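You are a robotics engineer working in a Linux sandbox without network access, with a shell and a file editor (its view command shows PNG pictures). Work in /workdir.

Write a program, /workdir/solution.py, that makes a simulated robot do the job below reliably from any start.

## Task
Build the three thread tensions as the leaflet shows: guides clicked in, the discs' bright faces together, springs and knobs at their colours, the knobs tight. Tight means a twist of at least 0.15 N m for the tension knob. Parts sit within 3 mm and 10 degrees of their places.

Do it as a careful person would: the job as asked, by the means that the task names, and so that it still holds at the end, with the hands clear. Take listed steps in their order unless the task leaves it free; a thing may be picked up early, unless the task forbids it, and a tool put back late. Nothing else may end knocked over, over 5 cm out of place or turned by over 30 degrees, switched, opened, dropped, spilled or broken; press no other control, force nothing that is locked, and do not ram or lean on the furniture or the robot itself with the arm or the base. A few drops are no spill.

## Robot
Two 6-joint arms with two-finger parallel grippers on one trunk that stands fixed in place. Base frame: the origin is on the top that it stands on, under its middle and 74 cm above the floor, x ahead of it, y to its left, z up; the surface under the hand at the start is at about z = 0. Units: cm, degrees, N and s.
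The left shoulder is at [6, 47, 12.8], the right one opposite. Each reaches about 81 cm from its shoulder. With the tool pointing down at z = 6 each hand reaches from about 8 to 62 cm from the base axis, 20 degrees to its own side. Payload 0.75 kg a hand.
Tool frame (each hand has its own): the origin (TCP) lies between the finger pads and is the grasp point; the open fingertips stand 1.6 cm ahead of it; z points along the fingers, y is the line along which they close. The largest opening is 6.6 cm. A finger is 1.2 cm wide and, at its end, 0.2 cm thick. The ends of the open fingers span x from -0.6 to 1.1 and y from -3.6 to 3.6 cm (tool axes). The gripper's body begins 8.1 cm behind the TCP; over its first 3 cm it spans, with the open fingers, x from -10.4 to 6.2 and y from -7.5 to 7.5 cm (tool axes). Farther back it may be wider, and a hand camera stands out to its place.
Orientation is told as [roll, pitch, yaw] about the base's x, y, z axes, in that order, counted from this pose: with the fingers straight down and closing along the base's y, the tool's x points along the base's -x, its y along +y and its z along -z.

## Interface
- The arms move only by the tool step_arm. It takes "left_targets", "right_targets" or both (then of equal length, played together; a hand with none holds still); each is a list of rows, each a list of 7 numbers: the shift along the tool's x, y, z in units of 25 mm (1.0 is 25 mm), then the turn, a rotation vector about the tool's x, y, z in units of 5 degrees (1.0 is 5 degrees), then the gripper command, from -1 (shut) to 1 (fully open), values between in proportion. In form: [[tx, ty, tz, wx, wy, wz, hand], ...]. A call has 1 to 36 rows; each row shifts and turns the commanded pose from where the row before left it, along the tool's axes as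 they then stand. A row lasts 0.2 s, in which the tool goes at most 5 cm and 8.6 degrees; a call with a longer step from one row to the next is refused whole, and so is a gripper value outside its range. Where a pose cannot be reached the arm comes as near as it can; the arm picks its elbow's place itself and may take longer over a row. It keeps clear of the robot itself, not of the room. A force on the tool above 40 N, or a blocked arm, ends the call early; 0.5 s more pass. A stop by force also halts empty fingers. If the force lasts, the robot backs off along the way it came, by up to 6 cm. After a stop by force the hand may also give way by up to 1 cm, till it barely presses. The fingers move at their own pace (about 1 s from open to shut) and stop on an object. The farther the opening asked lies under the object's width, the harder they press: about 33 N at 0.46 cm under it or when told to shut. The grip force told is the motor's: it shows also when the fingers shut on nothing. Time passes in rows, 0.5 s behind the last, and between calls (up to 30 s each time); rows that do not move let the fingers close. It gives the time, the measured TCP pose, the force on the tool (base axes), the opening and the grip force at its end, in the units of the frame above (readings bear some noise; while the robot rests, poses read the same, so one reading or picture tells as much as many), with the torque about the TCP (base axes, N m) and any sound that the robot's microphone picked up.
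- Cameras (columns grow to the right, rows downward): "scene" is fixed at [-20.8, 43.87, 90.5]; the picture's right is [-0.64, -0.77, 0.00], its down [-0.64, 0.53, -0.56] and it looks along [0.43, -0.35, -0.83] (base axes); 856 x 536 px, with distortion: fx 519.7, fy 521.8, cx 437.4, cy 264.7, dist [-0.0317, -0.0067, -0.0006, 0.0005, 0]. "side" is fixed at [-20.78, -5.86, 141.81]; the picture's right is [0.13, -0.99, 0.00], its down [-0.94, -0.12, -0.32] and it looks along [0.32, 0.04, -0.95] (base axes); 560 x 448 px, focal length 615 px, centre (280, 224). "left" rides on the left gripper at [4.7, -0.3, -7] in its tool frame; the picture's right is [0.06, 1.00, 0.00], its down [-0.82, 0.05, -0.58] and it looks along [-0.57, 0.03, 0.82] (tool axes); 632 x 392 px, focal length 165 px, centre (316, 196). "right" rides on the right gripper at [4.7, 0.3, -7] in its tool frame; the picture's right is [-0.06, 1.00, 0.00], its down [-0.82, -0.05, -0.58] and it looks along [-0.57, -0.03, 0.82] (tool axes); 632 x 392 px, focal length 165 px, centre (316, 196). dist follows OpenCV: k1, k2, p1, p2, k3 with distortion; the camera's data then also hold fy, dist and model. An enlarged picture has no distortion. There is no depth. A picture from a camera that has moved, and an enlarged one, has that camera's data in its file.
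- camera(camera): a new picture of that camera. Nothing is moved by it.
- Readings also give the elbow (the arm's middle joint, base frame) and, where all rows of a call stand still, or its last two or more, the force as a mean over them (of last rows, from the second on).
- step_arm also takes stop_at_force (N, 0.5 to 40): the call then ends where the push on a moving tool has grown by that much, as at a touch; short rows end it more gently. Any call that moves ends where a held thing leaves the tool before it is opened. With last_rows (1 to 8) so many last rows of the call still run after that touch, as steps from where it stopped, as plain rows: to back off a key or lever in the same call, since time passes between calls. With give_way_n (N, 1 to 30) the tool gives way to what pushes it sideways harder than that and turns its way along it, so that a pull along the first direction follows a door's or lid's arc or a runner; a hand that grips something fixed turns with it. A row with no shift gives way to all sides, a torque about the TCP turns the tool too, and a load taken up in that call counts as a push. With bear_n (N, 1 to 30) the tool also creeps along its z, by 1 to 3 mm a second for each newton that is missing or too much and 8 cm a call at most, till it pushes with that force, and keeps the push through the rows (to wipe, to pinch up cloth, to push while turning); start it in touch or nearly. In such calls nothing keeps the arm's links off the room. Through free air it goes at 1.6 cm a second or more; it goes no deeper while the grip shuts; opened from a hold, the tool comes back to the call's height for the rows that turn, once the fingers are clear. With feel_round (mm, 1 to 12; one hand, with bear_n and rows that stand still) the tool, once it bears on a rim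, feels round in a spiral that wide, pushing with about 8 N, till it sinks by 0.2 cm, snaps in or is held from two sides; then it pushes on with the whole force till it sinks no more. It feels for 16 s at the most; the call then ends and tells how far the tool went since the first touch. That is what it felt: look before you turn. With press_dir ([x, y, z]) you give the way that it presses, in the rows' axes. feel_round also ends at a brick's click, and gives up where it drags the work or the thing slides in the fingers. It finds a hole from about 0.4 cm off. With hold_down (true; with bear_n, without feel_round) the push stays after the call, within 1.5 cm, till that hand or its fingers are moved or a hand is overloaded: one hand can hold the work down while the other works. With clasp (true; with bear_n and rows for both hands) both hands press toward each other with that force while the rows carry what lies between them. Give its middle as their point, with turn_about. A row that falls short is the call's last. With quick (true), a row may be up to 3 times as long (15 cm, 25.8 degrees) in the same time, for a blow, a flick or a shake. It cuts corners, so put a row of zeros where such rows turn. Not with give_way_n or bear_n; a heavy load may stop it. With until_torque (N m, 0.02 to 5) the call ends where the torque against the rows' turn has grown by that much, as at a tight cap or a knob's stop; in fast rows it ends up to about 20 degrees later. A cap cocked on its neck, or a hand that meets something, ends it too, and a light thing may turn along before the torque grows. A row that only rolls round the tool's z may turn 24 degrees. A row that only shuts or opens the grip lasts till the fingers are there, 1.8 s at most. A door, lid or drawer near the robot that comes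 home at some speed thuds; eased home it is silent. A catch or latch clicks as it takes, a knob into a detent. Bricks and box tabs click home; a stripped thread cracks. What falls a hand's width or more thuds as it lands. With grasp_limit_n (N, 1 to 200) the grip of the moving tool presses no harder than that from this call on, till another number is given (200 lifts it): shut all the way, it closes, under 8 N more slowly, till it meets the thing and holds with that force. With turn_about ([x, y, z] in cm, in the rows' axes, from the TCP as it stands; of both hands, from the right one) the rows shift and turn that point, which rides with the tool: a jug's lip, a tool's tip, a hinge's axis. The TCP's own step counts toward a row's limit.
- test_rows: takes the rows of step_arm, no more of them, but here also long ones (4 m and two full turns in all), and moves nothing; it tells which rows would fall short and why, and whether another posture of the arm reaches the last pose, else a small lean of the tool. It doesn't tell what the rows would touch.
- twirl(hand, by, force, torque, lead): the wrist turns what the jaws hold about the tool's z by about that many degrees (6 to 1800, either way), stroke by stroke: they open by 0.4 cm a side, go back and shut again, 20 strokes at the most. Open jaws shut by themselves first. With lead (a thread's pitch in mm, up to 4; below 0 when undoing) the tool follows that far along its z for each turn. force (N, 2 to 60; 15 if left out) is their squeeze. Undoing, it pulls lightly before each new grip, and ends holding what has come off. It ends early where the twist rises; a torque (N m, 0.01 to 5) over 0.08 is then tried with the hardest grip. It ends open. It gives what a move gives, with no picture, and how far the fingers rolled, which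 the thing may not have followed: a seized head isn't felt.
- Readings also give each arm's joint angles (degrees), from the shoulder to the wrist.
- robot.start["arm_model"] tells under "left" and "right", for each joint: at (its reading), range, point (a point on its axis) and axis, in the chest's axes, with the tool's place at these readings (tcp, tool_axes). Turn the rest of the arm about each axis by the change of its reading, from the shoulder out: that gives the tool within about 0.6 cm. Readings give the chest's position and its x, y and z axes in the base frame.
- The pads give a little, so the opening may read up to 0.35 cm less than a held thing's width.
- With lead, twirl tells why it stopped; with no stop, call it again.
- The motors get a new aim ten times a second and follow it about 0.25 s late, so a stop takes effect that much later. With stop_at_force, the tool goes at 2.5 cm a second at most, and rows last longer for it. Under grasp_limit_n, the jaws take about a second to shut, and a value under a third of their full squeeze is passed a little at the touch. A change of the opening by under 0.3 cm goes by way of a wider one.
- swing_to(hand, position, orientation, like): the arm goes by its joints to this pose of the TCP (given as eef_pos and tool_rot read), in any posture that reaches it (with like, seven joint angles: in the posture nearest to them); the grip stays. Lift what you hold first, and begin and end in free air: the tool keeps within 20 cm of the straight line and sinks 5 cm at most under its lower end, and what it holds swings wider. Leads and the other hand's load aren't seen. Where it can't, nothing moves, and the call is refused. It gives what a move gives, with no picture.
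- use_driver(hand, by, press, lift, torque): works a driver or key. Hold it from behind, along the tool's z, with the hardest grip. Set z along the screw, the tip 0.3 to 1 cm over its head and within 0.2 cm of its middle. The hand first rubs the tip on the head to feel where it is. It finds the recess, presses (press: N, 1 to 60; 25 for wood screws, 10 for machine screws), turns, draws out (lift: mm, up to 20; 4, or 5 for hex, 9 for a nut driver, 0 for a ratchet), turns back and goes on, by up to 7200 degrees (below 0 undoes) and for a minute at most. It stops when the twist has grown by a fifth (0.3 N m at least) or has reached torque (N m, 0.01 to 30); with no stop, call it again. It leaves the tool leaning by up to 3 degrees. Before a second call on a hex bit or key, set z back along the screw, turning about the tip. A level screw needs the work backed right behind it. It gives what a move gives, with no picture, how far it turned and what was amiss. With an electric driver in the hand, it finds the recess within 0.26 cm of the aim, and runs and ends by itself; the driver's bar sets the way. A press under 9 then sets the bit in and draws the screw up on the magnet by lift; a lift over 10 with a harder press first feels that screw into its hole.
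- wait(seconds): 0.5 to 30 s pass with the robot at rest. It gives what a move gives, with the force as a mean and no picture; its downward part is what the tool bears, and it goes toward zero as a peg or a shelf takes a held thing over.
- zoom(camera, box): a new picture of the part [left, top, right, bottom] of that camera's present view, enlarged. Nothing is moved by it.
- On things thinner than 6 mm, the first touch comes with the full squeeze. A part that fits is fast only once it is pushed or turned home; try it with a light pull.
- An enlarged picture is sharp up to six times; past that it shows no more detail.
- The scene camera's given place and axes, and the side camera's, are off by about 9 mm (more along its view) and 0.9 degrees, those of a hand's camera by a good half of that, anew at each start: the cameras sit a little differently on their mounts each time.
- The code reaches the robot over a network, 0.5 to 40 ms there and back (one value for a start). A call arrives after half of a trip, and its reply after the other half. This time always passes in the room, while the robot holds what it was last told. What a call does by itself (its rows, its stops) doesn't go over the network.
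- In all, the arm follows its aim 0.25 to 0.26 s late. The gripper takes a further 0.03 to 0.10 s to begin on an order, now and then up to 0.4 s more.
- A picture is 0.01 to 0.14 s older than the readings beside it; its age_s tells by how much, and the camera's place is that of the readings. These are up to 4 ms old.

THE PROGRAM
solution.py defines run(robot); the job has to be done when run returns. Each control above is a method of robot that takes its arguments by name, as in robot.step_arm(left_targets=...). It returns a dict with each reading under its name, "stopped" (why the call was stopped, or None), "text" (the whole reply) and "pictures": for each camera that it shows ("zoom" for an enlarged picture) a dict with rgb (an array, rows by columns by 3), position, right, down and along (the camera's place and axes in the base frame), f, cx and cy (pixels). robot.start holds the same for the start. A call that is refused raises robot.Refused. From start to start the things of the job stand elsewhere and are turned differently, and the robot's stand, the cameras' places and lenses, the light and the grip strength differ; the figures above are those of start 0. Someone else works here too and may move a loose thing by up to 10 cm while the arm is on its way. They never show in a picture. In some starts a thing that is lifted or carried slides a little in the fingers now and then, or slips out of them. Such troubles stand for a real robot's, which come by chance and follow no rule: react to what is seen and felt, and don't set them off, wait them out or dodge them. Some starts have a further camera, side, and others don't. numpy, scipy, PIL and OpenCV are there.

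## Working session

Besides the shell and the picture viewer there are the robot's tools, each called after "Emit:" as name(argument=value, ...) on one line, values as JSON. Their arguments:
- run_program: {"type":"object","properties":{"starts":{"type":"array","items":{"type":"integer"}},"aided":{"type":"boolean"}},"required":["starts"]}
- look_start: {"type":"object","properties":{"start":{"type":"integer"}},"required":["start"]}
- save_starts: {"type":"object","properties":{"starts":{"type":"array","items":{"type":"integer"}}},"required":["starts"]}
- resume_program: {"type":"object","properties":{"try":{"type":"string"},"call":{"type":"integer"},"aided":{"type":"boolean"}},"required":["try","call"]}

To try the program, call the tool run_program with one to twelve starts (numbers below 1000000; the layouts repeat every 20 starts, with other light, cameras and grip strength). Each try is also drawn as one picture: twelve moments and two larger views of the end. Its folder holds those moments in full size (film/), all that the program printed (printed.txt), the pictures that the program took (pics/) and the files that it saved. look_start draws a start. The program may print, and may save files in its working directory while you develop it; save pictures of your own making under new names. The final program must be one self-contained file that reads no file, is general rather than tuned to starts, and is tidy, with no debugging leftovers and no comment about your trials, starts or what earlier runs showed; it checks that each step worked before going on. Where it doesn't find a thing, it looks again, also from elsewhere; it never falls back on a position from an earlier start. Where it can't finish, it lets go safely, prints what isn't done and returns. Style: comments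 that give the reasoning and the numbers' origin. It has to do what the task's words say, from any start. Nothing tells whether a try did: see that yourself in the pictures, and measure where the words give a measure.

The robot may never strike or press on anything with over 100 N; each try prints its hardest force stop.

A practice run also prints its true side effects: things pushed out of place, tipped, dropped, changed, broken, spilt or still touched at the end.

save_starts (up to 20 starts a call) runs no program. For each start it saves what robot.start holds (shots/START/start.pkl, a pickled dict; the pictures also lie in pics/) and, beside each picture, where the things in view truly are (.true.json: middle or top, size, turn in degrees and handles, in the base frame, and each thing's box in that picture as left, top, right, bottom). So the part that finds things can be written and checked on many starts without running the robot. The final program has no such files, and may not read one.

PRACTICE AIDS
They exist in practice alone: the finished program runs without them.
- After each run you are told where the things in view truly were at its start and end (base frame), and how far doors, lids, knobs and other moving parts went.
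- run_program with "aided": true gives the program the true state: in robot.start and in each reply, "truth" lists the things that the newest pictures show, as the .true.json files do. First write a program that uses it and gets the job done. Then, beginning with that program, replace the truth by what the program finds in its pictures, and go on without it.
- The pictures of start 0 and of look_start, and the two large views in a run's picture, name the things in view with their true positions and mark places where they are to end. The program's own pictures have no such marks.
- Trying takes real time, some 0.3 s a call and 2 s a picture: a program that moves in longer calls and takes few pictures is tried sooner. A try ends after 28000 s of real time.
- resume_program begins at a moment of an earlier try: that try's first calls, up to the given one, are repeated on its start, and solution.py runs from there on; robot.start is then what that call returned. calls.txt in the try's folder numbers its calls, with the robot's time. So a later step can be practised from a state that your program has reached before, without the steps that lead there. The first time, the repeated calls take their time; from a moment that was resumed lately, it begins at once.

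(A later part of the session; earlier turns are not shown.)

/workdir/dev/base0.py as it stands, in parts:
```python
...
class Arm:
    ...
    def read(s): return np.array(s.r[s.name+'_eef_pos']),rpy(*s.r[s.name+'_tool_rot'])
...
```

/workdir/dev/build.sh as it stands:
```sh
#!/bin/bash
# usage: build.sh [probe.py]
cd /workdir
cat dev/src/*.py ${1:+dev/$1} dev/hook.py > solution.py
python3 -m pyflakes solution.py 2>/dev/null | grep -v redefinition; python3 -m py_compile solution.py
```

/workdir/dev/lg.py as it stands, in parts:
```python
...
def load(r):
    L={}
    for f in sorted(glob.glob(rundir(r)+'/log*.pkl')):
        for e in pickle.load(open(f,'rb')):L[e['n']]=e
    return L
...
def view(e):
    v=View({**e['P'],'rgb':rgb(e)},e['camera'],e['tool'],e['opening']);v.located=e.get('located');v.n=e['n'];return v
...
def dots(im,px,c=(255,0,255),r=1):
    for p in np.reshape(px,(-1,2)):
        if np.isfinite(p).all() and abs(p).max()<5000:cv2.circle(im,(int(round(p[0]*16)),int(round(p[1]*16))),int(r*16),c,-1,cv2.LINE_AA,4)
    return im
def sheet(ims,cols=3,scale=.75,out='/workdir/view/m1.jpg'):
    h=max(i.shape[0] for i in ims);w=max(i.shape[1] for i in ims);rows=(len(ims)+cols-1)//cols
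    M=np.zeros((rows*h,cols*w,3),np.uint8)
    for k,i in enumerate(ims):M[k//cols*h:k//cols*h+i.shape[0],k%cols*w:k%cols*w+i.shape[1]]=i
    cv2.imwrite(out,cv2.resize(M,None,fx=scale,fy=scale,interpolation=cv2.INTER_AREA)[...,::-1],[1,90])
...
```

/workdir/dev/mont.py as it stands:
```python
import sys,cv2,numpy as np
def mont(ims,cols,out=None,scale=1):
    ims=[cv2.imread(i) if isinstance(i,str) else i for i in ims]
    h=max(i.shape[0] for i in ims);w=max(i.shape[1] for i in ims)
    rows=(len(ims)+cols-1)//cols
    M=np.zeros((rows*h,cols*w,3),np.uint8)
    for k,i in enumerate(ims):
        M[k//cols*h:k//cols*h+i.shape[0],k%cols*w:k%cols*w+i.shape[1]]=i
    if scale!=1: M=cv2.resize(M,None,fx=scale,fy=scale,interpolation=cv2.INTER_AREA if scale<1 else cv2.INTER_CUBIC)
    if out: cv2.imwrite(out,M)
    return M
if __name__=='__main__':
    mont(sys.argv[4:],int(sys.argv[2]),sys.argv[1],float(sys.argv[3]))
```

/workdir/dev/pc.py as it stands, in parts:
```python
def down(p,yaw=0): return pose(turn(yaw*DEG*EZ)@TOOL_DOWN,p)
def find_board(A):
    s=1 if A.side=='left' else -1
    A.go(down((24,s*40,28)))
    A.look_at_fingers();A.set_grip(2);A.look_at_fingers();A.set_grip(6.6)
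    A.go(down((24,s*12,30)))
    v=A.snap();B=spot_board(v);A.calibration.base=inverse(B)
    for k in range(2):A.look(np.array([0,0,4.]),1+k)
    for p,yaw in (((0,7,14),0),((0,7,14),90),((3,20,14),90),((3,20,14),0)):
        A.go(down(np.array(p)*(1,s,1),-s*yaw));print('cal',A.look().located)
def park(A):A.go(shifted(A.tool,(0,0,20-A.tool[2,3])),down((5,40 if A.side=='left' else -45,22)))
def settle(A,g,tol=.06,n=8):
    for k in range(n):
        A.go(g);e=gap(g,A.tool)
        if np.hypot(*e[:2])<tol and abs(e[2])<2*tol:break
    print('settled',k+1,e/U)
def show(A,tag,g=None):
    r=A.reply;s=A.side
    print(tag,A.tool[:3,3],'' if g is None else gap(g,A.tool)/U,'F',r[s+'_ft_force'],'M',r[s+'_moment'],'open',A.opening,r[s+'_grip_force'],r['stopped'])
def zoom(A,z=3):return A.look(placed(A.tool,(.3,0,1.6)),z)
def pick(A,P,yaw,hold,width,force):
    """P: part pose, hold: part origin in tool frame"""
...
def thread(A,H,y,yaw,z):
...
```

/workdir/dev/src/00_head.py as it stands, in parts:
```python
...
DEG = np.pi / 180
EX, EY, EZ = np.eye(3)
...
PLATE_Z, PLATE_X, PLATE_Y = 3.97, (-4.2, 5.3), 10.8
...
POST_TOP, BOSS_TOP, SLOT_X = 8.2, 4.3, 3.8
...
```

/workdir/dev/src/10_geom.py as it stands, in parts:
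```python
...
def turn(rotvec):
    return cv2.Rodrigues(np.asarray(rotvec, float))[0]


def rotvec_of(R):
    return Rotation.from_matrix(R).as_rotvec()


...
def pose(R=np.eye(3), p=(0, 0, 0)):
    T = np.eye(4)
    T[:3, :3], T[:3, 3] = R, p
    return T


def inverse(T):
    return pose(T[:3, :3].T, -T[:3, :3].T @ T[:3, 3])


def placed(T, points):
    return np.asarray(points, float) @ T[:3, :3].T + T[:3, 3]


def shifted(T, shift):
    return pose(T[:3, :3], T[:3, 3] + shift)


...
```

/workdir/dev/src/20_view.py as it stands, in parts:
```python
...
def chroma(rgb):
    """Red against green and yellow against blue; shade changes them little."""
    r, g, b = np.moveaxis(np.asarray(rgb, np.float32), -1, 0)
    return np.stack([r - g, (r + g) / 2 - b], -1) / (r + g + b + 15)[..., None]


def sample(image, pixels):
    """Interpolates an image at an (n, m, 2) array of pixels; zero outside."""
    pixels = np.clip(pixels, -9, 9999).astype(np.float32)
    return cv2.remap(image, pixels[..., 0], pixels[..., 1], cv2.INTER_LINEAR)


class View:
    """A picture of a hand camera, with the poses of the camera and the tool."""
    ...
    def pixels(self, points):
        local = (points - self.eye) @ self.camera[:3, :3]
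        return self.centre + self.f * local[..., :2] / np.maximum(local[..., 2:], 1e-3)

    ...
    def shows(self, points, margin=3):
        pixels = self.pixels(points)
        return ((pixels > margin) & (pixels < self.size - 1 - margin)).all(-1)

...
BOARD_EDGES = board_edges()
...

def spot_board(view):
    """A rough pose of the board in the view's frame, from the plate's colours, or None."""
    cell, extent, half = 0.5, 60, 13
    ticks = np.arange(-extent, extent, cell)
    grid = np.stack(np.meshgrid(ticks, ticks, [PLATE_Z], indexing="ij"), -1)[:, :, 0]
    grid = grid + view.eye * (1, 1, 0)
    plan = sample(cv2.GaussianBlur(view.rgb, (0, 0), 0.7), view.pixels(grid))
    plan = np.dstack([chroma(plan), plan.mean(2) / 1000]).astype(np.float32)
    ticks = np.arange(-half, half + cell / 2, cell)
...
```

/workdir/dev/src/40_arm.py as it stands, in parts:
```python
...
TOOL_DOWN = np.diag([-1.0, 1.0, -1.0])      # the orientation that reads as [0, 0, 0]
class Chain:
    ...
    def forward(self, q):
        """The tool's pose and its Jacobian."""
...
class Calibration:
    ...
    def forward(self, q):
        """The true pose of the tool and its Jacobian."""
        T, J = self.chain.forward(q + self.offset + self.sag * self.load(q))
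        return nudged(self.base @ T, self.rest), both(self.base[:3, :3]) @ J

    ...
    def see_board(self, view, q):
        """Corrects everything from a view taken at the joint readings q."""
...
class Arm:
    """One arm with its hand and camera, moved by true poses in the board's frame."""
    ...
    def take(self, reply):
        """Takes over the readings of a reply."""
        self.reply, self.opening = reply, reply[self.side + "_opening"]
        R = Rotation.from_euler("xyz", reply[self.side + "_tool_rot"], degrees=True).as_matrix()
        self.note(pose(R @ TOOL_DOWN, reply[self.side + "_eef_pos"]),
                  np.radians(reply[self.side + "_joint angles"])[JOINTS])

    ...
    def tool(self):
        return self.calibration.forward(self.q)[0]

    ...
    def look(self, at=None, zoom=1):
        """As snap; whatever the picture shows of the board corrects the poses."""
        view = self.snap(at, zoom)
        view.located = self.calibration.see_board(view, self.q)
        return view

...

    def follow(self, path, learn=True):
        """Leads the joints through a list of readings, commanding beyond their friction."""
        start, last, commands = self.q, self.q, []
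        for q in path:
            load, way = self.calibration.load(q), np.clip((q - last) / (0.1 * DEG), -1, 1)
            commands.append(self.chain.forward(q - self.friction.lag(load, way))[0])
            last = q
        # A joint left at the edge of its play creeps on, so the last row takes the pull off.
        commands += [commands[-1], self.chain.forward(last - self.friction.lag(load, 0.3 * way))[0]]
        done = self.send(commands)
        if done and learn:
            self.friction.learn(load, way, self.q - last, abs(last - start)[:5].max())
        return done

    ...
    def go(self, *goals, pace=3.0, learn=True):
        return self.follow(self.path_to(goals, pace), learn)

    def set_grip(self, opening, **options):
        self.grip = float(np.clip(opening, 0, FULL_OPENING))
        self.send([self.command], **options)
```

View /workdir/view/m1.jpg

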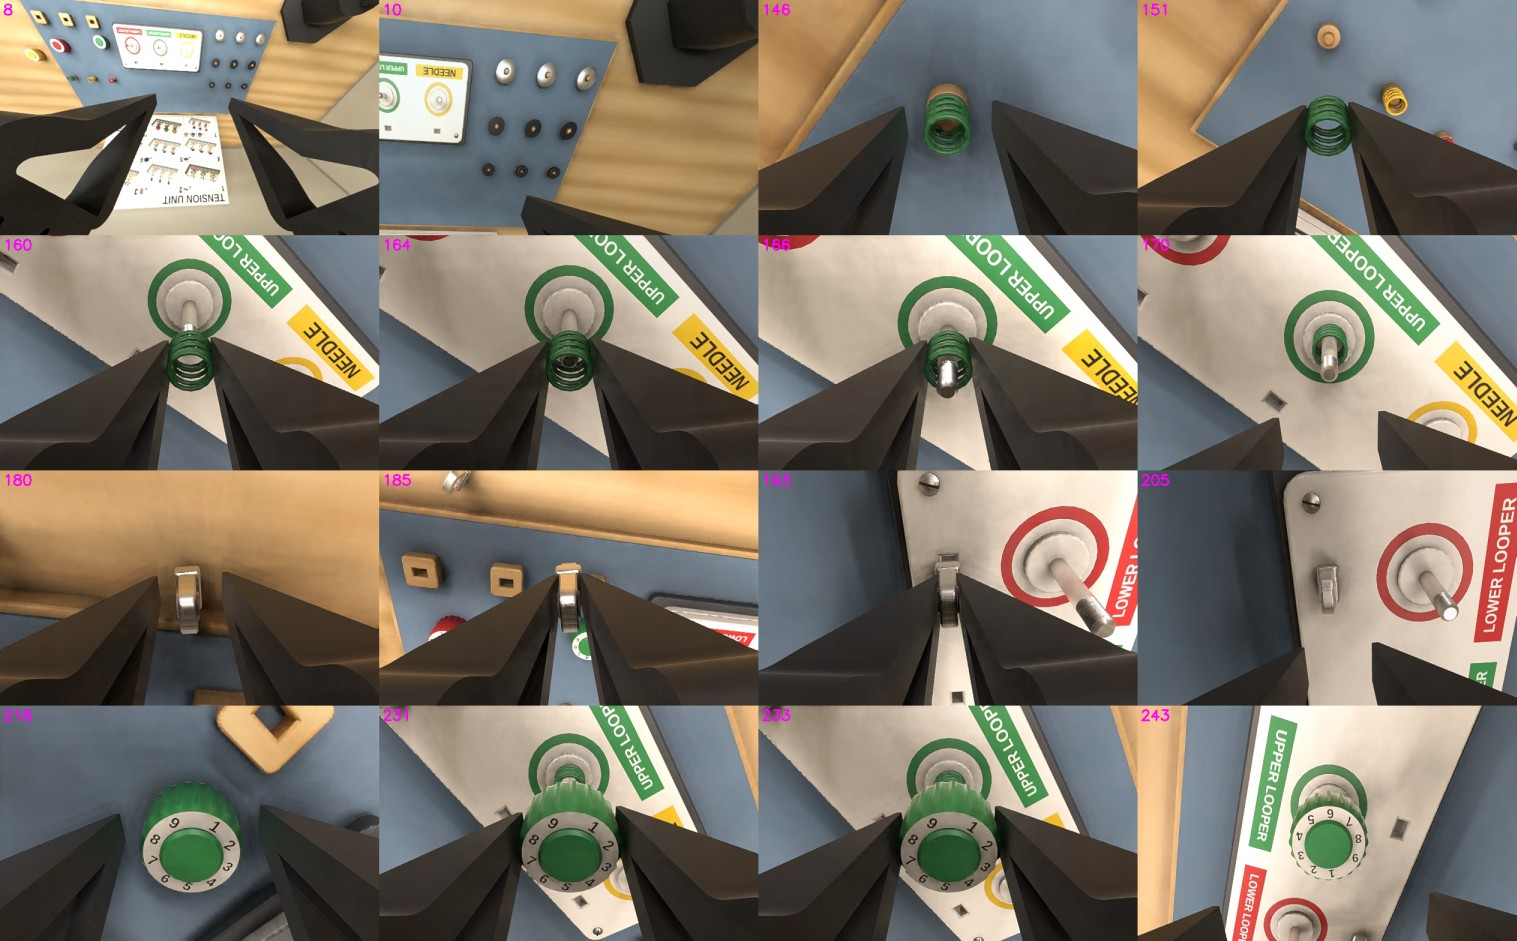

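```bash
cd /workdir; python3 - <<'E'
from dev.lg import *
import dev.lg as lg
L=load('008')
v=view(L[8]);B=spot_board(v);print(B[:3,3],rotvec_of(B[:3,:3])/DEG,v.eye)
ims=[]
for n in (9,12,14,16):
    v=view(L[n]);ims.append(dots(lab(v.rgb,n),v.pixels(BOARD_EDGES[:,:3])))
sheet(ims,2,1)
v=view(L[8]);print([v.rgb[y,x] for x,y in((200,150),(500,100),(250,110))])
E
```

```text
[25.99 37.69  0.  ] [ -0.  -0. -90.] [19.99 11.19 36.11]
[array([144., 167., 183.], dtype=float32), array([207., 167., 106.], dtype=float32), array([255., 255., 255.], dtype=float32)]
```

View /workdir/view/m1.jpg

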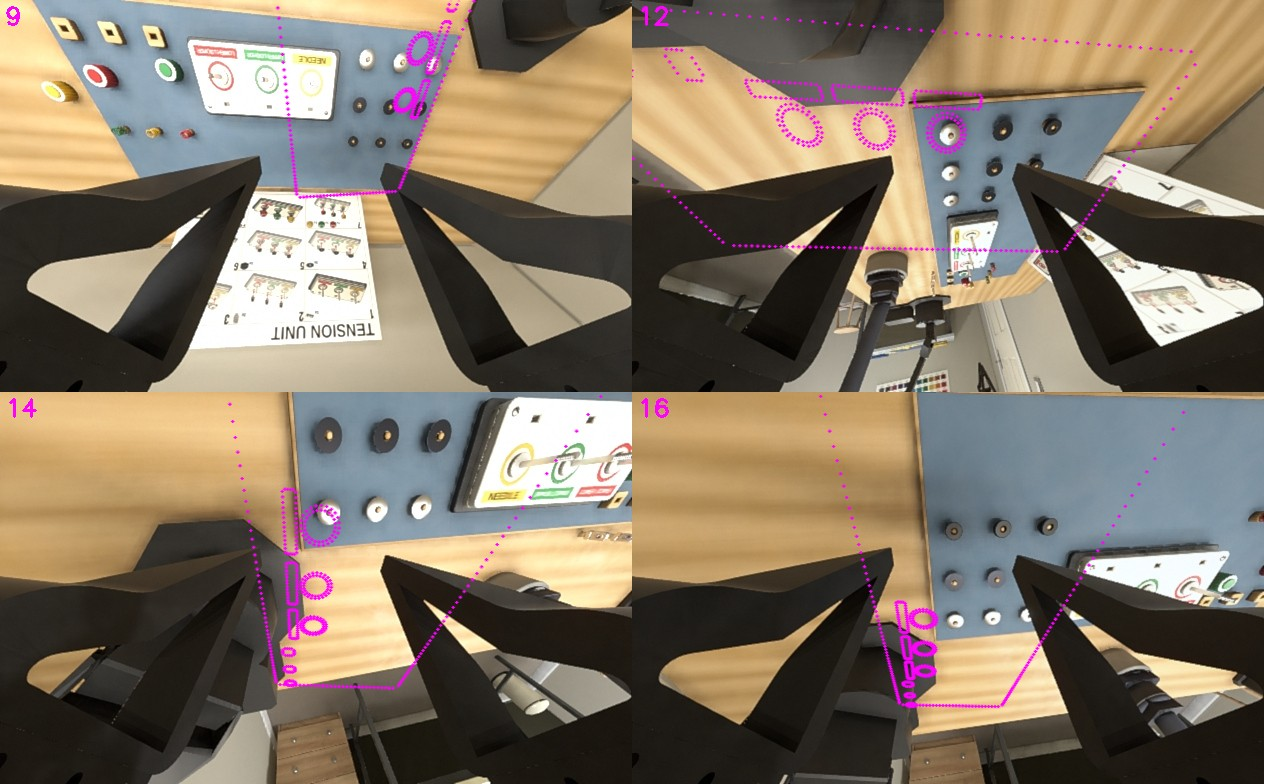

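```bash
cd /workdir; python3 - <<'E'
s=open('dev/src/20_view.py').read()
i=s.index('def spot_board')
s=s[:i]+'''def level_grid(half, cell, z):
    ticks = np.arange(-half, half + cell / 2, cell)
    return np.stack(np.meshgrid(ticks, ticks, [z], indexing="ij"), -1)[:, :, 0]


def spot_board(view):
    """A rough pose of the board in the view's frame, or None: a white plate on a blue mat."""
    grid = level_grid(60, 0.5, PLATE_Z) + view.eye * (1, 1, 0)
    plan = sample(cv2.GaussianBlur(view.rgb, (0, 0), 0.7), view.pixels(grid))
    blue = (chroma(plan)[..., 1] < -0.035) & (plan.max(2) > 50)
    if not blue.any():
        return None
    light = (plan.max(2) > 1.1 * np.median(plan[blue][:, 2])) & ~blue
    white = light & (chroma(plan)[..., 1] < 0.08)
    plan = np.dstack([blue, (light * 1.0 + white) / 2]).astype(np.float32)
    patch = level_grid(15, 0.5, 0)
    best, found = 1.3, None                 # 2 is a perfect match; the plate gets about 1.7
    for yaw in np.arange(-88, 90, 4) * DEG:                     # its print faces the robot
        x, y, _ = np.moveaxis(patch @ turn(yaw * EZ), -1, 0)
        outside = np.max([PLATE_X[0] - x, x - PLATE_X[1], abs(y) - PLATE_Y], 0)
        drawn = np.dstack([(outside > 1.5) & (outside < 3), outside < 0]).astype(np.float32)
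        match = cv2.matchTemplate(plan, drawn / drawn.sum((0, 1)), cv2.TM_CCORR)
        i, j = np.unravel_index(match.argmax(), match.shape)
        if match[i, j] > best:
            middle = grid[i + len(patch) // 2, j + len(patch) // 2]
            best, found = match[i, j], pose(turn(yaw * EZ), middle * (1, 1, 0))
    spot_board.best = best
    return found


'''
open('dev/src/20_view.py','w').write(s)
E
cat > dev/t_spot.py <<'E'
from lg import *
import json
class Rb:pass
for s in range(20):
    r=Rb();r.start=pickle.load(open(f'/workdir/shots/{s}/start.pkl','rb'))
    th=json.load(open(f'/workdir/shots/{s}/pics/000_scene.true.json'))['things']
    sp=[t['centre'] for t in th if t['name']=='tension spring'];o=np.array(max(sp,key=lambda c:c[1]))[:2]+(-9.3,16)
    out=[]
    for side in('left','right'):
        A=Arm(r,side);v=View(A.picture,A.tool@A.calibration.mount,A.tool,6.6);B=spot_board(v)
        c=np.array([[x,y,4] for x in PLATE_X for y in(-11,0,11)])+np.r_[o,0];vis=(v.shows(c)&(v.pixels(c)[:,1]<170)).sum()
        if B is None:out.append(f'{side} vis{vis} none');continue
        A.calibration.base=inverse(B);v=View(A.picture,A.tool@A.calibration.mount,A.tool,6.6);ok=A.calibration.see_board(v,A.q);B2=inverse(A.calibration.base)
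        out.append(f'{side} vis{vis} {spot_board.best:.2f} {B[:2,3]-o} {rotvec_of(B[:3,:3])[2]/DEG:.0f} {ok} {B2[:2,3]-o}')
    print(s,o,*out)
E
python3 dev/t_spot.py
```

```text
0 [20.2 10.5] left vis3 none right vis0 none
1 [25.2 -4.5] left vis3 none right vis6 1.46 [ 1.31 -1.26] 0 True [ 0.69 -0.39]
2 [30.2 -4.5] left vis6 none right vis6 1.88 [ 2.04 -0.11] -4 True [1.09 0.31]
3 [25.2  0.5] left vis4 1.57 [ 2.05 -0.06] 4 True [ 1.03 -0.22] right vis3 1.45 [ 0.54 -0.14] -4 True [ 1.75 -0.42]
4 [30.2 -9.5] left vis6 1.79 [-1.06  0.45] -4 True [-1.06  0.2 ] right vis6 none
5 [20.2 -9.5] left vis0 none right vis3 none
6 [20.2  0.5] left vis3 none right vis3 none
7 [20.2  5.5] left vis3 1.31 [ 2.35 -0.76] 0 True [ 0.15 -0.09] right vis3 1.47 [ 3.73 -0.68] -4 True [-0.09  0.91]
8 [25.2  0.5] left vis6 1.86 [0.97 0.42] 0 True [ 0.08 -0.06] right vis6 1.92 [-1.83 -0.07] 0 True [-0.14 -0.02]
9 [15.2  0.5] left vis1 none right vis0 none
10 [25.2 10.5] left vis6 1.86 [0.56 0.66] 0 True [-0.2  -0.16] right vis0 none
11 [15.2  5.5] left vis4 1.52 [2.57 4.28] 4 True [-3.75 -1.21] right vis0 none
12 [15.2 -4.5] left vis0 none right vis0 none
13 [15.2  5.5] left vis2 none right vis0 none
14 [20.2  0.5] left vis3 none right vis3 none
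15 [15.2  0.5] left vis3 none right vis0 none
16 [30.2  5.5] left vis5 1.70 [1.81 1.6 ] 4 True [1.02 0.02] right vis6 1.88 [ 0.95 -0.24] 0 True [ 1.88 -1.23]
17 [25.2  5.5] left vis3 none right vis6 1.88 [1.82 0.08] 0 True [-0.37  0.49]
18 [25.2 -4.5] left vis3 none right vis6 1.80 [ 0.88 -1.73] 0 True [-0.4   0.05]
19 [15.2  5.5] left vis0 none right vis0 none
```

```bash
cd /workdir; python3 - <<'E'
s=open('dev/src/20_view.py').read()
s=s.replace("    spot_board.best = best\n","").replace("best, found = 1.3, None                 # 2 is a perfect match; the plate gets about 1.7","best, found = 1.5, None                 # 2 is a perfect match; the plate gets about 1.85")
open('dev/src/20_view.py','w').write(s)
s=open('dev/src/40_arm.py').read()
s=s.replace('''    def follow(self''','''    def anchor(self):
        """Gives the command as a whole pose, so that it is known again after a stop."""
        lag = self.friction.lag(self.calibration.load(self.q), np.zeros(6))
        self.command = self.chain.forward(self.q - lag)[0]
        angles = Rotation.from_matrix(self.command[:3, :3] @ TOOL_DOWN).as_euler("xyz", True)
        self.take(self.robot.swing_to(hand=self.side, position=self.command[:3, 3].tolist(),
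                                      orientation=angles.tolist(),
                                      like=self.reply[self.side + "_joint angles"]))

    def follow(self''',1)
open('dev/src/40_arm.py','w').write(s)
s=open('dev/pc.py').read()
s=s.replace("    A.go(down((24,s*40,28)))","    show(A,'start');A.anchor();show(A,'anchored');A.go(down((24,s*40,28)))").replace("down((24,s*12,30))","down((21,s*8,33))").replace("print('cal',A.look().located)","assert A.look().located")
open('dev/pc.py','w').write(s)
E
cat > dev/p5.py <<'E'
def roll(A,deg,step=24,**k):
    n=int(np.ceil(abs(deg)/step));A.take(A.robot.step_arm(**{A.side+'_targets':[[0,0,0,0,0,deg/n/5,2*A.grip/6.6-1]]*n},**k))
    A.command=A.command@pose(turn(deg*DEG*EZ))
    if A.reply['stopped']:A.command=A.read
    print('roll',deg,'q5 %.1f'%(A.q[5]/DEG),A.tool[:3,3],A.reply[A.side+'_ft_force'],A.reply[A.side+'_moment'],A.opening,A.reply[A.side+'_grip_force'],A.reply['stopped'],A.reply.get('heard'))
def run(robot):
    L,R=Arm(robot,'left'),Arm(robot,'right')
    R.go(down((24,-45,25)))
    A=L;find_board(A)
    for x,z,w,hz in ((-3.7,4.3,2.6,1.35),(2.8,4.6,2.6,1.35),(9.3,4.9,2.0,1.4)):
        H=pick(A,pose(p=(x,16,2.1)),-45,(.3,0,hz),w,200);thread(A,H,0,-45,z)
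    park(A);print(A.friction.x/DEG)
    A=R;find_board(A)
    H=pick(A,pose(p=(9.3,-27.6,2.1)),45,(.3,0,1.9),1.4,15);thread(A,H,0,45,5.7)
    th=[t for t in robot.start['truth'] ];o=np.array(max([t['centre'] for t in th if t['name']=='tension spring'],key=lambda c:c[1]))[:2]+(-9.3,16)
    c=max([t['centre'] for t in th if t['name']=='tension knob'],key=lambda c:c[1])
    H=pick(A,pose(p=(c[0]-o[0],c[1]-o[1],c[2]-1.1)),45,(0.1,0,2.2),3.0,200)
    g=down((0,0,0),-150);g=shifted(g,np.array([0,0,POST_TOP])-placed(g,H[:3,3]))
    A.go(down((0,-8,14),130))
    A.go(shifted(g,(0,0,14-g[2,3])),shifted(g,(0,0,1.5)));A.look();zoom(A)
    settle(A,shifted(g,(0,0,.35)));zoom(A)
    for d in (-.1,-.5,-1.):
        h=shifted(g,(0,0,d));A.go(h,pace=.3,learn=False);show(A,'down',g)
    zoom(A)
    for k in range(12):
        roll(A,270,12 if k==0 else 24,until_torque=.12,grasp_limit_n=10);zoom(A)
        if A.reply['stopped']:break
        T=A.tool;A.grip=4.6;A.go(pose(T[:3,:3],(0,0,T[2,3])),learn=False);zoom(A);roll(A,-270)
        T=A.tool;settle(A,pose(g[:3,:3],(0,0,T[2,3])),.1,3);A.set_grip(0)
    for rep in range(2):
        T=A.tool;A.set_grip(4.6);A.anchor();show(A,'anchor');A.go(pose(T[:3,:3],(0,0,T[2,3])));roll(A,-A.q[5]/DEG);zoom(A)
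        A.set_grip(0,grasp_limit_n=200)
        for k in range(25 if rep else 12):
            roll(A,3)
            if k%4==3:zoom(A)
            if not rep and abs(A.reply['right_moment'][2])>.3:break
    A.set_grip(4.6);zoom(A);A.go(shifted(A.tool,(0,0,6)));A.look(np.array([0,0,7.]),4)
    A.go(pose(turn(90*DEG*EZ)@turn(-40*DEG*EY)@TOOL_DOWN,(0,-10,12)));A.look(np.array([0,0,7.]),4)
E
cat dev/pc.py dev/p5.py > dev/_p.py; dev/build.sh _p.py
```

```text
(no output)
```

Emit:
run_program(starts=[7,14], aided=true)

```text
start 7: the program ran to its end; ended at 373 s after 337 calls; force stops 0; side effects: none; picture: runs/009_start7/film.png
truly, at the start (base frame, cm): tension disc middle [16.5, 21.5, 2.3], turned -90.0 degrees; tension disc middle [23.0, 21.5, 2.3], turned -90.0 degrees; spring seat middle [29.5, 21.5, 2.5], turned -90.0 degrees; tension spring middle [29.5, -16.3, 2.9], turned -90.0 degrees; tension disc middle [16.5, 27.3, 2.3], turned -90.0 degrees; tension disc middle [23.0, 27.3, 2.3], turned -90.0 degrees; spring seat middle [29.5, 27.3, 2.5], turned -90.0 degrees; tension spring middle [29.5, -22.1, 2.9], turned -90.0 degrees; tension disc middle [16.5, 33.1, 2.3], turned -90.0 degrees; tension disc middle [23.0, 33.1, 2.3], turned -90.0 degrees; spring seat middle [29.5, 33.1, 2.5], turned -90.0 degrees; tension spring middle [29.5, -10.5, 2.9], turned -90.0 degrees; tension knob middle [23.9, -29.6, 1.1], turned 2.0 degrees; thread guide middle [10.7, -12.4, 1.5], turned -169.0 degrees; tension knob middle [19.9, -9.8, 2.4], turned 97.0 degrees; thread guide middle [9.9, -19.4, 1.5], turned 148.0 degrees
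truly, at the end (base frame, cm): tension disc middle [18.6, 3.6, 4.1], turned 4.0 degrees; tension disc middle [20.2, 5.5, 4.4], turned -88.0 degrees; spring seat middle [20.2, 5.5, 5.0], turned -90.0 degrees; tension spring middle [29.5, -16.3, 2.9], turned -90.0 degrees; tension disc middle [16.5, 27.3, 2.3], turned -90.0 degrees; tension disc middle [23.0, 27.3, 2.3], turned -90.0 degrees; spring seat middle [29.5, 27.3, 2.5], turned -90.0 degrees; tension spring middle [20.1, 5.5, 6.1], turned -90.0 degrees; tension disc middle [16.5, 33.1, 2.3], turned -90.0 degrees; tension disc middle [23.0, 33.1, 2.3], turned -90.0 degrees; spring seat middle [29.5, 33.1, 2.5], turned -90.0 degrees; tension spring middle [29.5, -10.5, 2.9], turned -90.0 degrees; tension knob middle [23.9, -29.6, 1.1], turned 2.0 degrees; thread guide middle [10.7, -12.4, 1.5], turned -169.0 degrees; tension knob middle [20.2, 5.5, 8.0], turned -131.0 degrees; thread guide middle [9.9, -19.4, 1.5], turned 148.0 degrees

start 14: the program ran to its end; ended at 339 s after 309 calls; force stops 0; side effects: none; picture: runs/009_start14/film.png
truly, at the start (base frame, cm): tension disc middle [16.5, 16.5, 2.3], turned -90.0 degrees; tension disc middle [23.0, 16.5, 2.3], turned -90.0 degrees; spring seat middle [29.5, 16.5, 2.5], turned -90.0 degrees; tension spring middle [29.5, -21.3, 2.9], turned -90.0 degrees; tension disc middle [16.5, 22.3, 2.3], turned -90.0 degrees; tension disc middle [23.0, 22.3, 2.3], turned -90.0 degrees; spring seat middle [29.5, 22.3, 2.5], turned -90.0 degrees; tension spring middle [29.5, -27.1, 2.9], turned -90.0 degrees; tension disc middle [16.5, 28.1, 2.3], turned -90.0 degrees; tension disc middle [23.0, 28.1, 2.3], turned -90.0 degrees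; spring seat middle [29.5, 28.1, 2.5], turned -90.0 degrees; tension spring middle [29.5, -15.5, 2.9], turned -90.0 degrees; tension knob middle [20.9, -36.2, 1.1], turned -64.0 degrees; thread guide middle [12.8, -19.1, 2.8], turned 162.0 degrees; tension knob middle [22.5, -15.5, 2.4], turned -90.0 degrees; thread guide middle [6.3, -24.6, 1.5], turned 12.0 degrees
truly, at the end (base frame, cm): tension disc middle [20.2, 0.6, 4.4], turned -89.0 degrees; tension disc middle [20.2, 0.6, 4.7], turned -90.0 degrees; spring seat middle [20.2, 0.6, 5.3], turned -90.0 degrees; tension spring middle [29.5, -21.3, 2.9], turned -90.0 degrees; tension disc middle [16.5, 22.3, 2.3], turned -90.0 degrees; tension disc middle [23.0, 22.3, 2.3], turned -90.0 degrees; spring seat middle [29.5, 22.3, 2.5], turned -90.0 degrees; tension spring middle [20.2, 0.6, 6.4], turned -91.0 degrees; tension disc middle [16.5, 28.1, 2.3], turned -90.0 degrees; tension disc middle [23.0, 28.1, 2.3], turned -90.0 degrees; spring seat middle [29.5, 28.1, 2.5], turned -90.0 degrees; tension spring middle [29.5, -15.5, 2.9], turned -90.0 degrees; tension knob middle [20.9, -36.2, 1.1], turned -64.0 degrees; thread guide middle [12.8, -19.1, 2.8], turned 162.0 degrees; tension knob middle [20.2, 0.6, 8.3], turned 30.0 degrees; thread guide middle [6.3, -24.6, 1.5], turned 12.0 degrees
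```

```bash
cd /workdir; cut -c1-250 runs/009_start7/log.txt | sed 's/ M \[[^]]*\]//; s/ None//g; s/  */ /g'
```

```text
[1 4s] start [31.13 28.02 30.01] F [0.1, -0.1, 0.8] open 6.62 0.1
[2 5s] anchored [31.2 28. 29.85] F [0.0, 0.0, 2.8] open 6.62 0.1
[25 32s] settled 1 [ 0.05 -0. 0.05 0.16 -0.02 0.06]
[28 34s] gripped [-3.46 15.78 3.53] [ 0.02 -0.01 0.08 0.07 0.08 0.14] F [-0.4, -1.0, -0.3] open 2.49 23.5
[29 34s] hold [ 0.26 -0. 1.4 ]
[30 36s] lifted [-3.52 15.76 6.05] F [0.4, -2.1, -2.4] open 2.49 22.8
[39 45s] settled 4 [-0.02 -0.05 -0.01 0.12 0.04 0.2 ]
[41 46s] down [ 0.18 -0.34 9.64] [-0.01 -0.16 0.14 -0.23 -0.03 -0.11] F [0.4, 0.1, 1.2] open 2.49 22.9
[42 47s] down [ 0.19 -0.33 9.54] [ 0. -0.15 0.44 -0.38 -0.03 -0.11] F [1.4, -2.4, 5.0] open 2.49 23.3
[43 49s] down [ 0.26 -0.32 9.35] [ 0.07 -0.14 0.75 -0.51 -0.17 -0.12] F [0.0, 1.0, 8.3] open 2.49 23.0
[45 52s] down [ 0.47 -0.56 6.85] [ 0.29 -0.37 0.9 -1. -0.67 -0.17] F [0.0, 1.0, 8.3] open 0.75 22.9
[47 54s] open [ 0.45 -0.6 6.86] [ 0.26 -0.42 0.91 -1.07 -0.62 -0.18] F [0.7, -1.5, 1.6] open 1.73 0.0
[56 62s] settled 1 [-0.04 -0.06 -0. -0.09 -0.13 -0.03]
[59 64s] gripped [ 3.03 15.65 3.43] [ 0.02 -0.13 -0.02 -0.24 -0.31 -0.05] F [1.2, -2.5, 2.8] open 2.48 22.5
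[60 64s] hold [0.39 0.07 1.27]
[61 66s] lifted [ 2.99 15.82 5.84] F [1.5, -2.0, -1.7] open 2.48 23.1
[69 74s] settled 3 [-0. -0.02 0.01 0.01 0.1 0.11]
[71 75s] down [ 0.25 -0.28 9.33] [-0.02 -0.01 -0.05 0.01 0.1 0.09] F [-0.1, 2.8, -1.5] open 2.48 23.0
[72 76s] down [ 0.25 -0.26 8.91] [-0.02 0.01 -0.07 -0.06 0.03 0.08] F [-1.0, 1.9, -0.7] open 2.48 22.8
[73 78s] down [ 0.23 -0.27 8.42] [-0.04 0.01 -0.06 0.01 0.1 0.07] F [0.3, 2.3, -1.0] open 2.48 22.6
[75 80s] down [ 0.26 -0.25 6.05] [-0.02 0.02 -0.08 0.08 0.04 0.16] F [-0.2, 0.3, -0.1] open 2.48 23.5
[77 81s] open [ 0.27 -0.27 6.05] [-0.01 0. -0.08 -0. 0.08 0.18] F [-1.0, 1.6, 1.1] open 3.48 0.1
[87 91s] settled 2 [0.01 0.08 0.02 0.03 0.18 0.03]
[90 92s] gripped [ 9.51 15.86 3.52] [-0. 0.07 0.02 0.18 0.03 0.23] F [-0.5, 0.7, 0.1] open 1.88 22.1
[91 92s] hold [ 0.2 -0.07 1.38]
[92 94s] lifted [ 9.43 15.92 5.97] F [0.6, -2.5, -1.6] open 1.88 22.6
[98 100s] settled 1 [ 0.01 0.01 -0.07 -0.06 0.02 0.11]
[100 102s] down [ 0.12 -0.22 9.38] [-0.03 -0.07 -0.09 0.14 0.09 0.11] F [0.1, 0.2, -0.3] open 1.88 23.0
[101 103s] down [ 0.14 -0.2 9.15] [-0.01 -0.05 0.07 0. 0.09 0.1 ] F [-1.0, 1.2, -0.4] open 1.88 23.1
[102 104s] down [ 0.21 -0.24 8.6 ] [ 0.07 -0.09 0.03 0.15 -0.05 0.1 ] F [1.2, -2.3, 1.3] open 1.88 23.0
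[104 106s] down [ 0.18 -0.19 6.54] [ 0.04 -0.04 0.01 0.23 0.03 0.06] F [1.0, -1.2, 1.9] open 1.88 22.9
[106 107s] open [ 0.17 -0.32 6.55] [ 0.03 -0.18 0.02 -0.06 0.02 0.2 ] F [0.8, -2.8, 1.1] open 2.9 0.0
[110 114s] [[ 0.38 0. 0.32]
 [ 0. -1.38 0.59]
 [ 0.32 -0.41 0.42]
 [-0.11 0.03 0.29]
 [-0.32 -0.03 0.13]
 [ 0.05 -0. 0.43]]
[110 114s] start [ 23.66 -45.16 24.74] F [-0.2, 1.3, 1.3] open 6.58 0.1
[111 115s] anchored [ 23.75 -45.21 24.47] F [-2.9, -2.3, -4.7] open 6.58 0.0
[134 142s] settled 1 [ 0.03 -0.03 0.05 0.12 -0.07 -0.13]
[137 143s] gripped [ 9.51 -27.38 4.06] [-0. 0. 0.06 -0.1 -0.28 0.07] F [-1.4, -2.4, 0.7] open 1.36 14.3
[138 143s] hold [ 0.31 -0.01 1.97]
[139 145s] lifted [ 9.55 -27.26 6.54] F [0.3, 1.0, -2.0] open 1.36 15.3
[152 159s] settled 8 [ 0.07 0.01 -0.08 -0.05 -0.22 -0.01]
[154 161s] down [0.19 0.2 9.92] [-0.03 -0.01 -0.15 -0.06 0.05 -0.06] F [1.7, 5.8, -1.1] open 1.36 14.3
[155 162s] down [0.23 0.31 9.92] [ 0.01 0.09 0.25 0.23 0.04 -0.07] F [1.1, 5.1, 1.9] open 1.36 14.5
[156 164s] down [0.19 0.13 9.09] [-0.03 -0.09 -0.08 -0.12 0.12 -0.05] F [-1.1, -3.3, -2.8] open 1.36 14.7
[158 165s] down [0.18 0.07 8.06] [-0.04 -0.14 0.15 -0.12 0.08 -0.09] F [-2.2, -7.4, -2.3] open 1.36 14.6
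[160 166s] open [0.28 0.05 8.06] [ 0.07 -0.17 0.14 -0.14 -0.21 -0.1 ] F [-1.9, -7.3, -1.9] open 2.29 0.1
[169 175s] settled 1 [-0.06 -0.05 -0.04 -0.14 0.14 -0.19]
[172 176s] gripped [ -0.27 -15.28 3.46] [-0.04 -0.05 -0.04 -0.17 0.09 -0.16] F [0.4, -1.9, -0.1] open 2.92 22.8
[173 176s] hold [ 0.01 -0.03 2.19]
[174 178s] lifted [ -0.37 -15.44 5.97] F [-0.4, -0.7, -3.1] open 2.92 22.7
[182 189s] settled 2 [-0.03 0.02 0.09 -0.06 0.06 0. ]
[184 191s] down [ 0. -0.03 10.41] [ 0.01 -0.02 0.02 -0.05 0.03 -0.06] F [-0.8, -3.3, 0.3] open 2.92 23.1
[185 192s] down [ 0.03 -0. 9.96] [ 0.03 0. -0.43 -0.01 -0.06 -0.02] F [-1.0, -7.9, -0.3] open 2.92 22.8
[186 193s] down [ 0.02 -0.01 9.96] [ 0.03 -0.01 -0.43 0.26 -0.14 -0.04] F [0.6, -2.2, 6.6] open 2.92 22.7
[188 200s] roll 270 q5 137.4 [ 0.03 -0.04 9.74] [0.9, -1.9, 4.3] [0.07, -0.01, 0.11] 2.93 9.7
[192 204s] roll -270 q5 -131.9 [ 0.02 -0.06 9.63] [1.7, 5.0, 1.5] [-0.05, 0.06, -0.07] 4.65 0.0
[195 207s] settled 3 [-0.13 -0.08 -0.2 -0.24 0.25 -0.01]
[197 212s] roll 270 q5 136.9 [ 0.03 -0.08 9.36] [0.5, -0.4, 0.4] [0.07, -0.05, 0.12] 2.9 9.6
[201 216s] roll -270 q5 -132.3 [ 0.04 -0.08 9.34] [-1.0, -4.9, -0.1] [-0.03, 0.07, -0.11] 4.62 0.1
[202 217s] settled 1 [-0.02 0.03 -0.18 -0.14 0.08 0.18]
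[204 221s] roll 270 q5 136.9 [-0. 0. 9.07] [2.0, 7.1, 1.2] [-0.11, 0.06, 0.07] 2.92 8.6
[208 226s] roll -270 q5 -132.5 [-0.03 -0.03 8.9 ] [0.3, 3.8, 0.3] [0.1, 0.02, -0.07] 4.66 0.0
[210 228s] settled 2 [ 0.06 0. -0.18 -0.06 -0.09 0.12]
[212 233s] roll 270 q5 137.1 [-0. 0.04 8.75] [1.8, 9.1, 1.8] [-0.21, 0.13, 0.09] 2.9 8.1
[216 237s] roll -270 q5 -132.3 [-0.05 -0.05 8.52] [1.4, 6.0, -1.0] [0.09, 0.05, -0.04] 4.62 0.0
[218 240s] settled 2 [-0.07 -0. -0.03 -0.17 0.1 0.01]
[220 244s] roll 270 q5 137.3 [ 0.04 -0.04 8.6 ] [1.7, 6.8, 2.3] [-0.07, -0.04, 0.09] 2.96 8.9
[224 249s] roll -270 q5 -132.0 [ 0.03 -0.05 8.63] [-1.8, -3.1, -0.9] [0.06, 0.01, -0.07] 4.64 0.1
[227 252s] settled 3 [ 0.03 0.05 -0.01 0.01 -0.03 0.12]
[229 257s] roll 270 q5 137.0 [ 0.02 -0.03 8.58] [0.9, 3.4, 0.3] [-0.11, -0.08, 0.09] 2.89 9.8
[233 261s] roll -270 q5 -132.4 [ 0.01 -0.12 8.64] [-2.0, -6.8, -2.3] [0.04, -0.09, -0.07] 4.63 0.0
[235 264s] settled 2 [-0.02 0.02 -0.05 -0.09 -0.06 0.03]
[237 269s] roll 270 q5 136.8 [-0.01 0.03 8.56] [3.2, 7.3, 0.4] [-0.1, 0.02, 0.07] 2.95 8.4
[241 273s] roll -270 q5 -132.4 [ 0.01 -0.1 8.43] [1.2, 4.1, 0.7] [-0.03, 0.0, -0.05] 4.62 0.0
[244 276s] settled 3 [ 0.01 0.14 0.3 0.26 -0.09 0.04]
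[246 281s] roll 270 q5 137.0 [-0.02 0.06 8.26] [-0.5, -2.7, 0.5] [-0.08, 0.06, 0.04] 2.9 9.2
[250 286s] roll -270 q5 -132.3 [-0.06 -0.15 8.03] [0.0, 1.0, -2.1] [0.06, -0.02, -0.06] 4.61 0.0
[251 287s] settled 1 [ 0. 0. -0. -0.04 0.06 0.28]
[253 293s] roll 270 q5 137.0 [-0.03 0.05 7.97] [1.6, 7.8, 0.1] [-0.07, 0.03, 0.09] 2.91 8.5
[257 297s] roll -270 q5 -132.2 [-0.05 -0.21 7.88] [-1.1, -6.4, -2.6] [0.12, 0.05, -0.09] 4.59 0.0
[258 298s] settled 1 [-0.02 -0.04 0.09 0. -0.02 0.26]
[260 304s] roll 270 q5 136.8 [ 0.04 -0.03 7.93] [-1.5, -7.1, -0.1] [0.08, -0.15, 0.11] 2.93 8.5
[264 308s] roll -270 q5 -132.4 [ 0.04 -0.03 7.94] [-0.2, -0.3, -0.2] [0.07, 0.02, -0.07] 4.61 0.0
[265 309s] settled 1 [ 0.01 0.03 0. 0. -0.09 -0.33]
[267 315s] roll 270 q5 137.2 [0. 0.03 7.88] [0.7, 2.9, -0.7] [-0.05, 0.04, 0.08] 2.89 8.6
[271 320s] roll -270 q5 -132.1 [ 0.01 -0.01 7.86] [2.2, 7.8, 0.8] [-0.09, 0.0, -0.08] 4.61 0.1
[274 323s] settled 3 [ 0.01 0.06 -0. 0.19 -0. -0.13]
[276 329s] roll 270 q5 136.9 [-0.04 0.05 7.79] [2.7, 7.6, 1.5] [-0.11, 0.07, 0.15] 2.92 8.3
[280 333s] roll -270 q5 -132.6 [-0.03 -0.08 7.7 ] [-0.5, 1.2, -0.4] [-0.02, -0.01, -0.05] 4.62 0.1
[281 334s] settled 1 [ 0.01 0.01 -0.01 -0.04 -0.01 -0.24]
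[284 337s] anchor [-0.07 -0.08 7.64] F [2.2, 5.3, 1.4] open 4.61 0.1
[286 340s] roll 131.89609733361613 q5 -1.0 [-0.08 -0.08 7.39] [-2.8, -7.2, -1.8] [0.07, -0.06, 0.07] 4.61 0.0
[289 342s] roll 3 q5 2.2 [ 0.02 -0.06 7.35] [-1.2, -7.2, -0.1] [0.15, -0.05, 0.27] 2.71 23.5
[290 343s] roll 3 q5 5.1 [ 0.02 -0.05 7.36] [-1.4, -5.9, -0.3] [0.12, -0.09, 0.22] 2.71 22.8
[291 343s] roll 3 q5 7.9 [ 0.01 -0.04 7.36] [0.0, -6.8, 0.7] [0.13, -0.05, 0.24] 2.71 23.3
[292 344s] roll 3 q5 11.0 [ 0.01 -0.04 7.35] [-0.7, -7.5, -0.5] [0.13, -0.08, 0.28] 2.71 23.2
[294 345s] roll 3 q5 14.0 [ 0.02 -0.06 7.36] [-2.1, -7.0, -0.3] [0.16, -0.09, 0.32] 2.71 22.5
[296 346s] anchor [-0.01 -0.09 7.36] F [2.1, 5.1, 0.9] open 4.59 0.0
[298 348s] roll -13.891870126727676 q5 0.6 [-0.02 -0.09 7.26] [-1.5, -8.9, -1.1] [0.04, 0.0, -0.11] 4.59 0.0
[301 350s] roll 3 q5 1.9 [-0.04 -0.14 7.36] [-0.2, -3.7, 0.9] [-0.01, -0.03, 0.31] 2.72 23.0
[302 351s] roll 3 q5 5.1 [-0.05 -0.13 7.35] [1.0, 0.2, 3.1] [-0.12, 0.24, 0.33] 2.72 23.2
[303 351s] roll 3 q5 8.2 [-0.06 -0.12 7.35] [-1.0, -2.5, 1.4] [-0.02, 0.16, 0.36] 2.72 23.5
[304 352s] roll 3 q5 11.1 [-0.06 -0.12 7.35] [0.0, -2.7, 2.1] [-0.1, 0.21, 0.38] 2.72 23.2
[306 353s] roll 3 q5 14.0 [-0.05 -0.14 7.33] [1.9, 0.7, 3.0] [-0.1, 0.24, 0.38] 2.72 23.4
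[307 354s] roll 3 q5 16.7 [-0.05 -0.13 7.33] [2.0, 3.0, 3.8] [-0.14, 0.03, 0.42] 2.72 22.9
[308 354s] roll 3 q5 19.8 [-0.06 -0.12 7.34] [1.7, 3.8, 4.0] [-0.2, -0.02, 0.48] 2.72 23.8
[309 355s] roll 3 q5 22.9 [-0.02 -0.07 7.33] [1.7, 5.9, 3.9] [-0.18, 0.07, 0.5] 2.72 22.6
[311 356s] roll 3 q5 25.6 [-0.01 -0.03 7.32] [1.7, 5.4, 4.4] [-0.17, 0.01, 0.54] 2.72 22.8
[312 356s] roll 3 q5 28.6 [-0.01 -0.03 7.32] [0.1, -1.8, 1.8] [-0.06, 0.01, 0.59] 2.72 23.2
[313 357s] roll 3 q5 31.9 [ 0. -0.02 7.31] [2.5, 9.4, 6.2] [-0.24, 0.02, 0.52] 2.72 23.1
[314 358s] roll 3 q5 34.7 [ 0. -0.01 7.31] [1.0, 0.8, 0.4] [-0.04, 0.1, 0.63] 2.72 22.9
[316 359s] roll 3 q5 37.7 [-0.03 -0.06 7.31] [-1.1, -8.6, 0.1] [0.06, 0.0, 0.64] 2.7 23.1
[317 359s] roll 3 q5 40.7 [-0.06 -0.06 7.31] [-1.3, -11.3, -0.1] [0.11, -0.01, 0.59] 2.7 23.5
[318 360s] roll 3 q5 43.5 [-0.08 -0.08 7.3 ] [-1.3, -12.6, 0.8] [0.13, -0.02, 0.6] 2.7 23.5
[319 361s] roll 3 q5 47.0 [-0.06 -0.05 7.3 ] [0.9, 2.4, 1.9] [-0.17, -0.03, 0.46] 2.7 22.6
[321 362s] roll 3 q5 49.8 [-0.05 -0.05 7.29] [2.0, 1.8, 0.3] [-0.06, 0.09, 0.5] 2.67 23.1
[322 362s] roll 3 q5 53.0 [-0.08 -0.05 7.29] [-1.9, -11.9, 0.3] [0.16, 0.02, 0.52] 2.66 22.9
[323 363s] roll 3 q5 55.8 [-0.04 -0.03 7.28] [2.2, 2.7, 1.7] [-0.14, 0.05, 0.5] 2.66 23.1
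[324 364s] roll 3 q5 58.7 [-0.03 0.01 7.29] [2.4, 9.3, 6.5] [-0.2, -0.01, 0.49] 2.65 23.0
[326 364s] roll 3 q5 61.9 [-0.06 -0.03 7.29] [0.4, -3.2, 0.1] [0.13, -0.03, 0.59] 2.65 23.4
[327 365s] roll 3 q5 64.8 [-0.06 -0.02 7.28] [0.2, -1.2, 0.4] [-0.08, 0.01, 0.57] 2.65 22.6
[328 366s] roll 3 q5 68.0 [-0.05 -0.01 7.27] [3.5, 9.6, 5.0] [-0.21, 0.05, 0.45] 2.65 23.3
[329 366s] roll 3 q5 70.6 [-0.07 -0. 7.26] [-0.7, -5.2, -0.2] [0.05, -0.06, 0.56] 2.66 23.1
[331 367s] roll 3 q5 73.7 [-0.08 0.01 7.27] [0.0, 0.1, -1.5] [0.09, 0.06, 0.59] 2.65 23.0
[337 374s] real time 679 cpu 5
```

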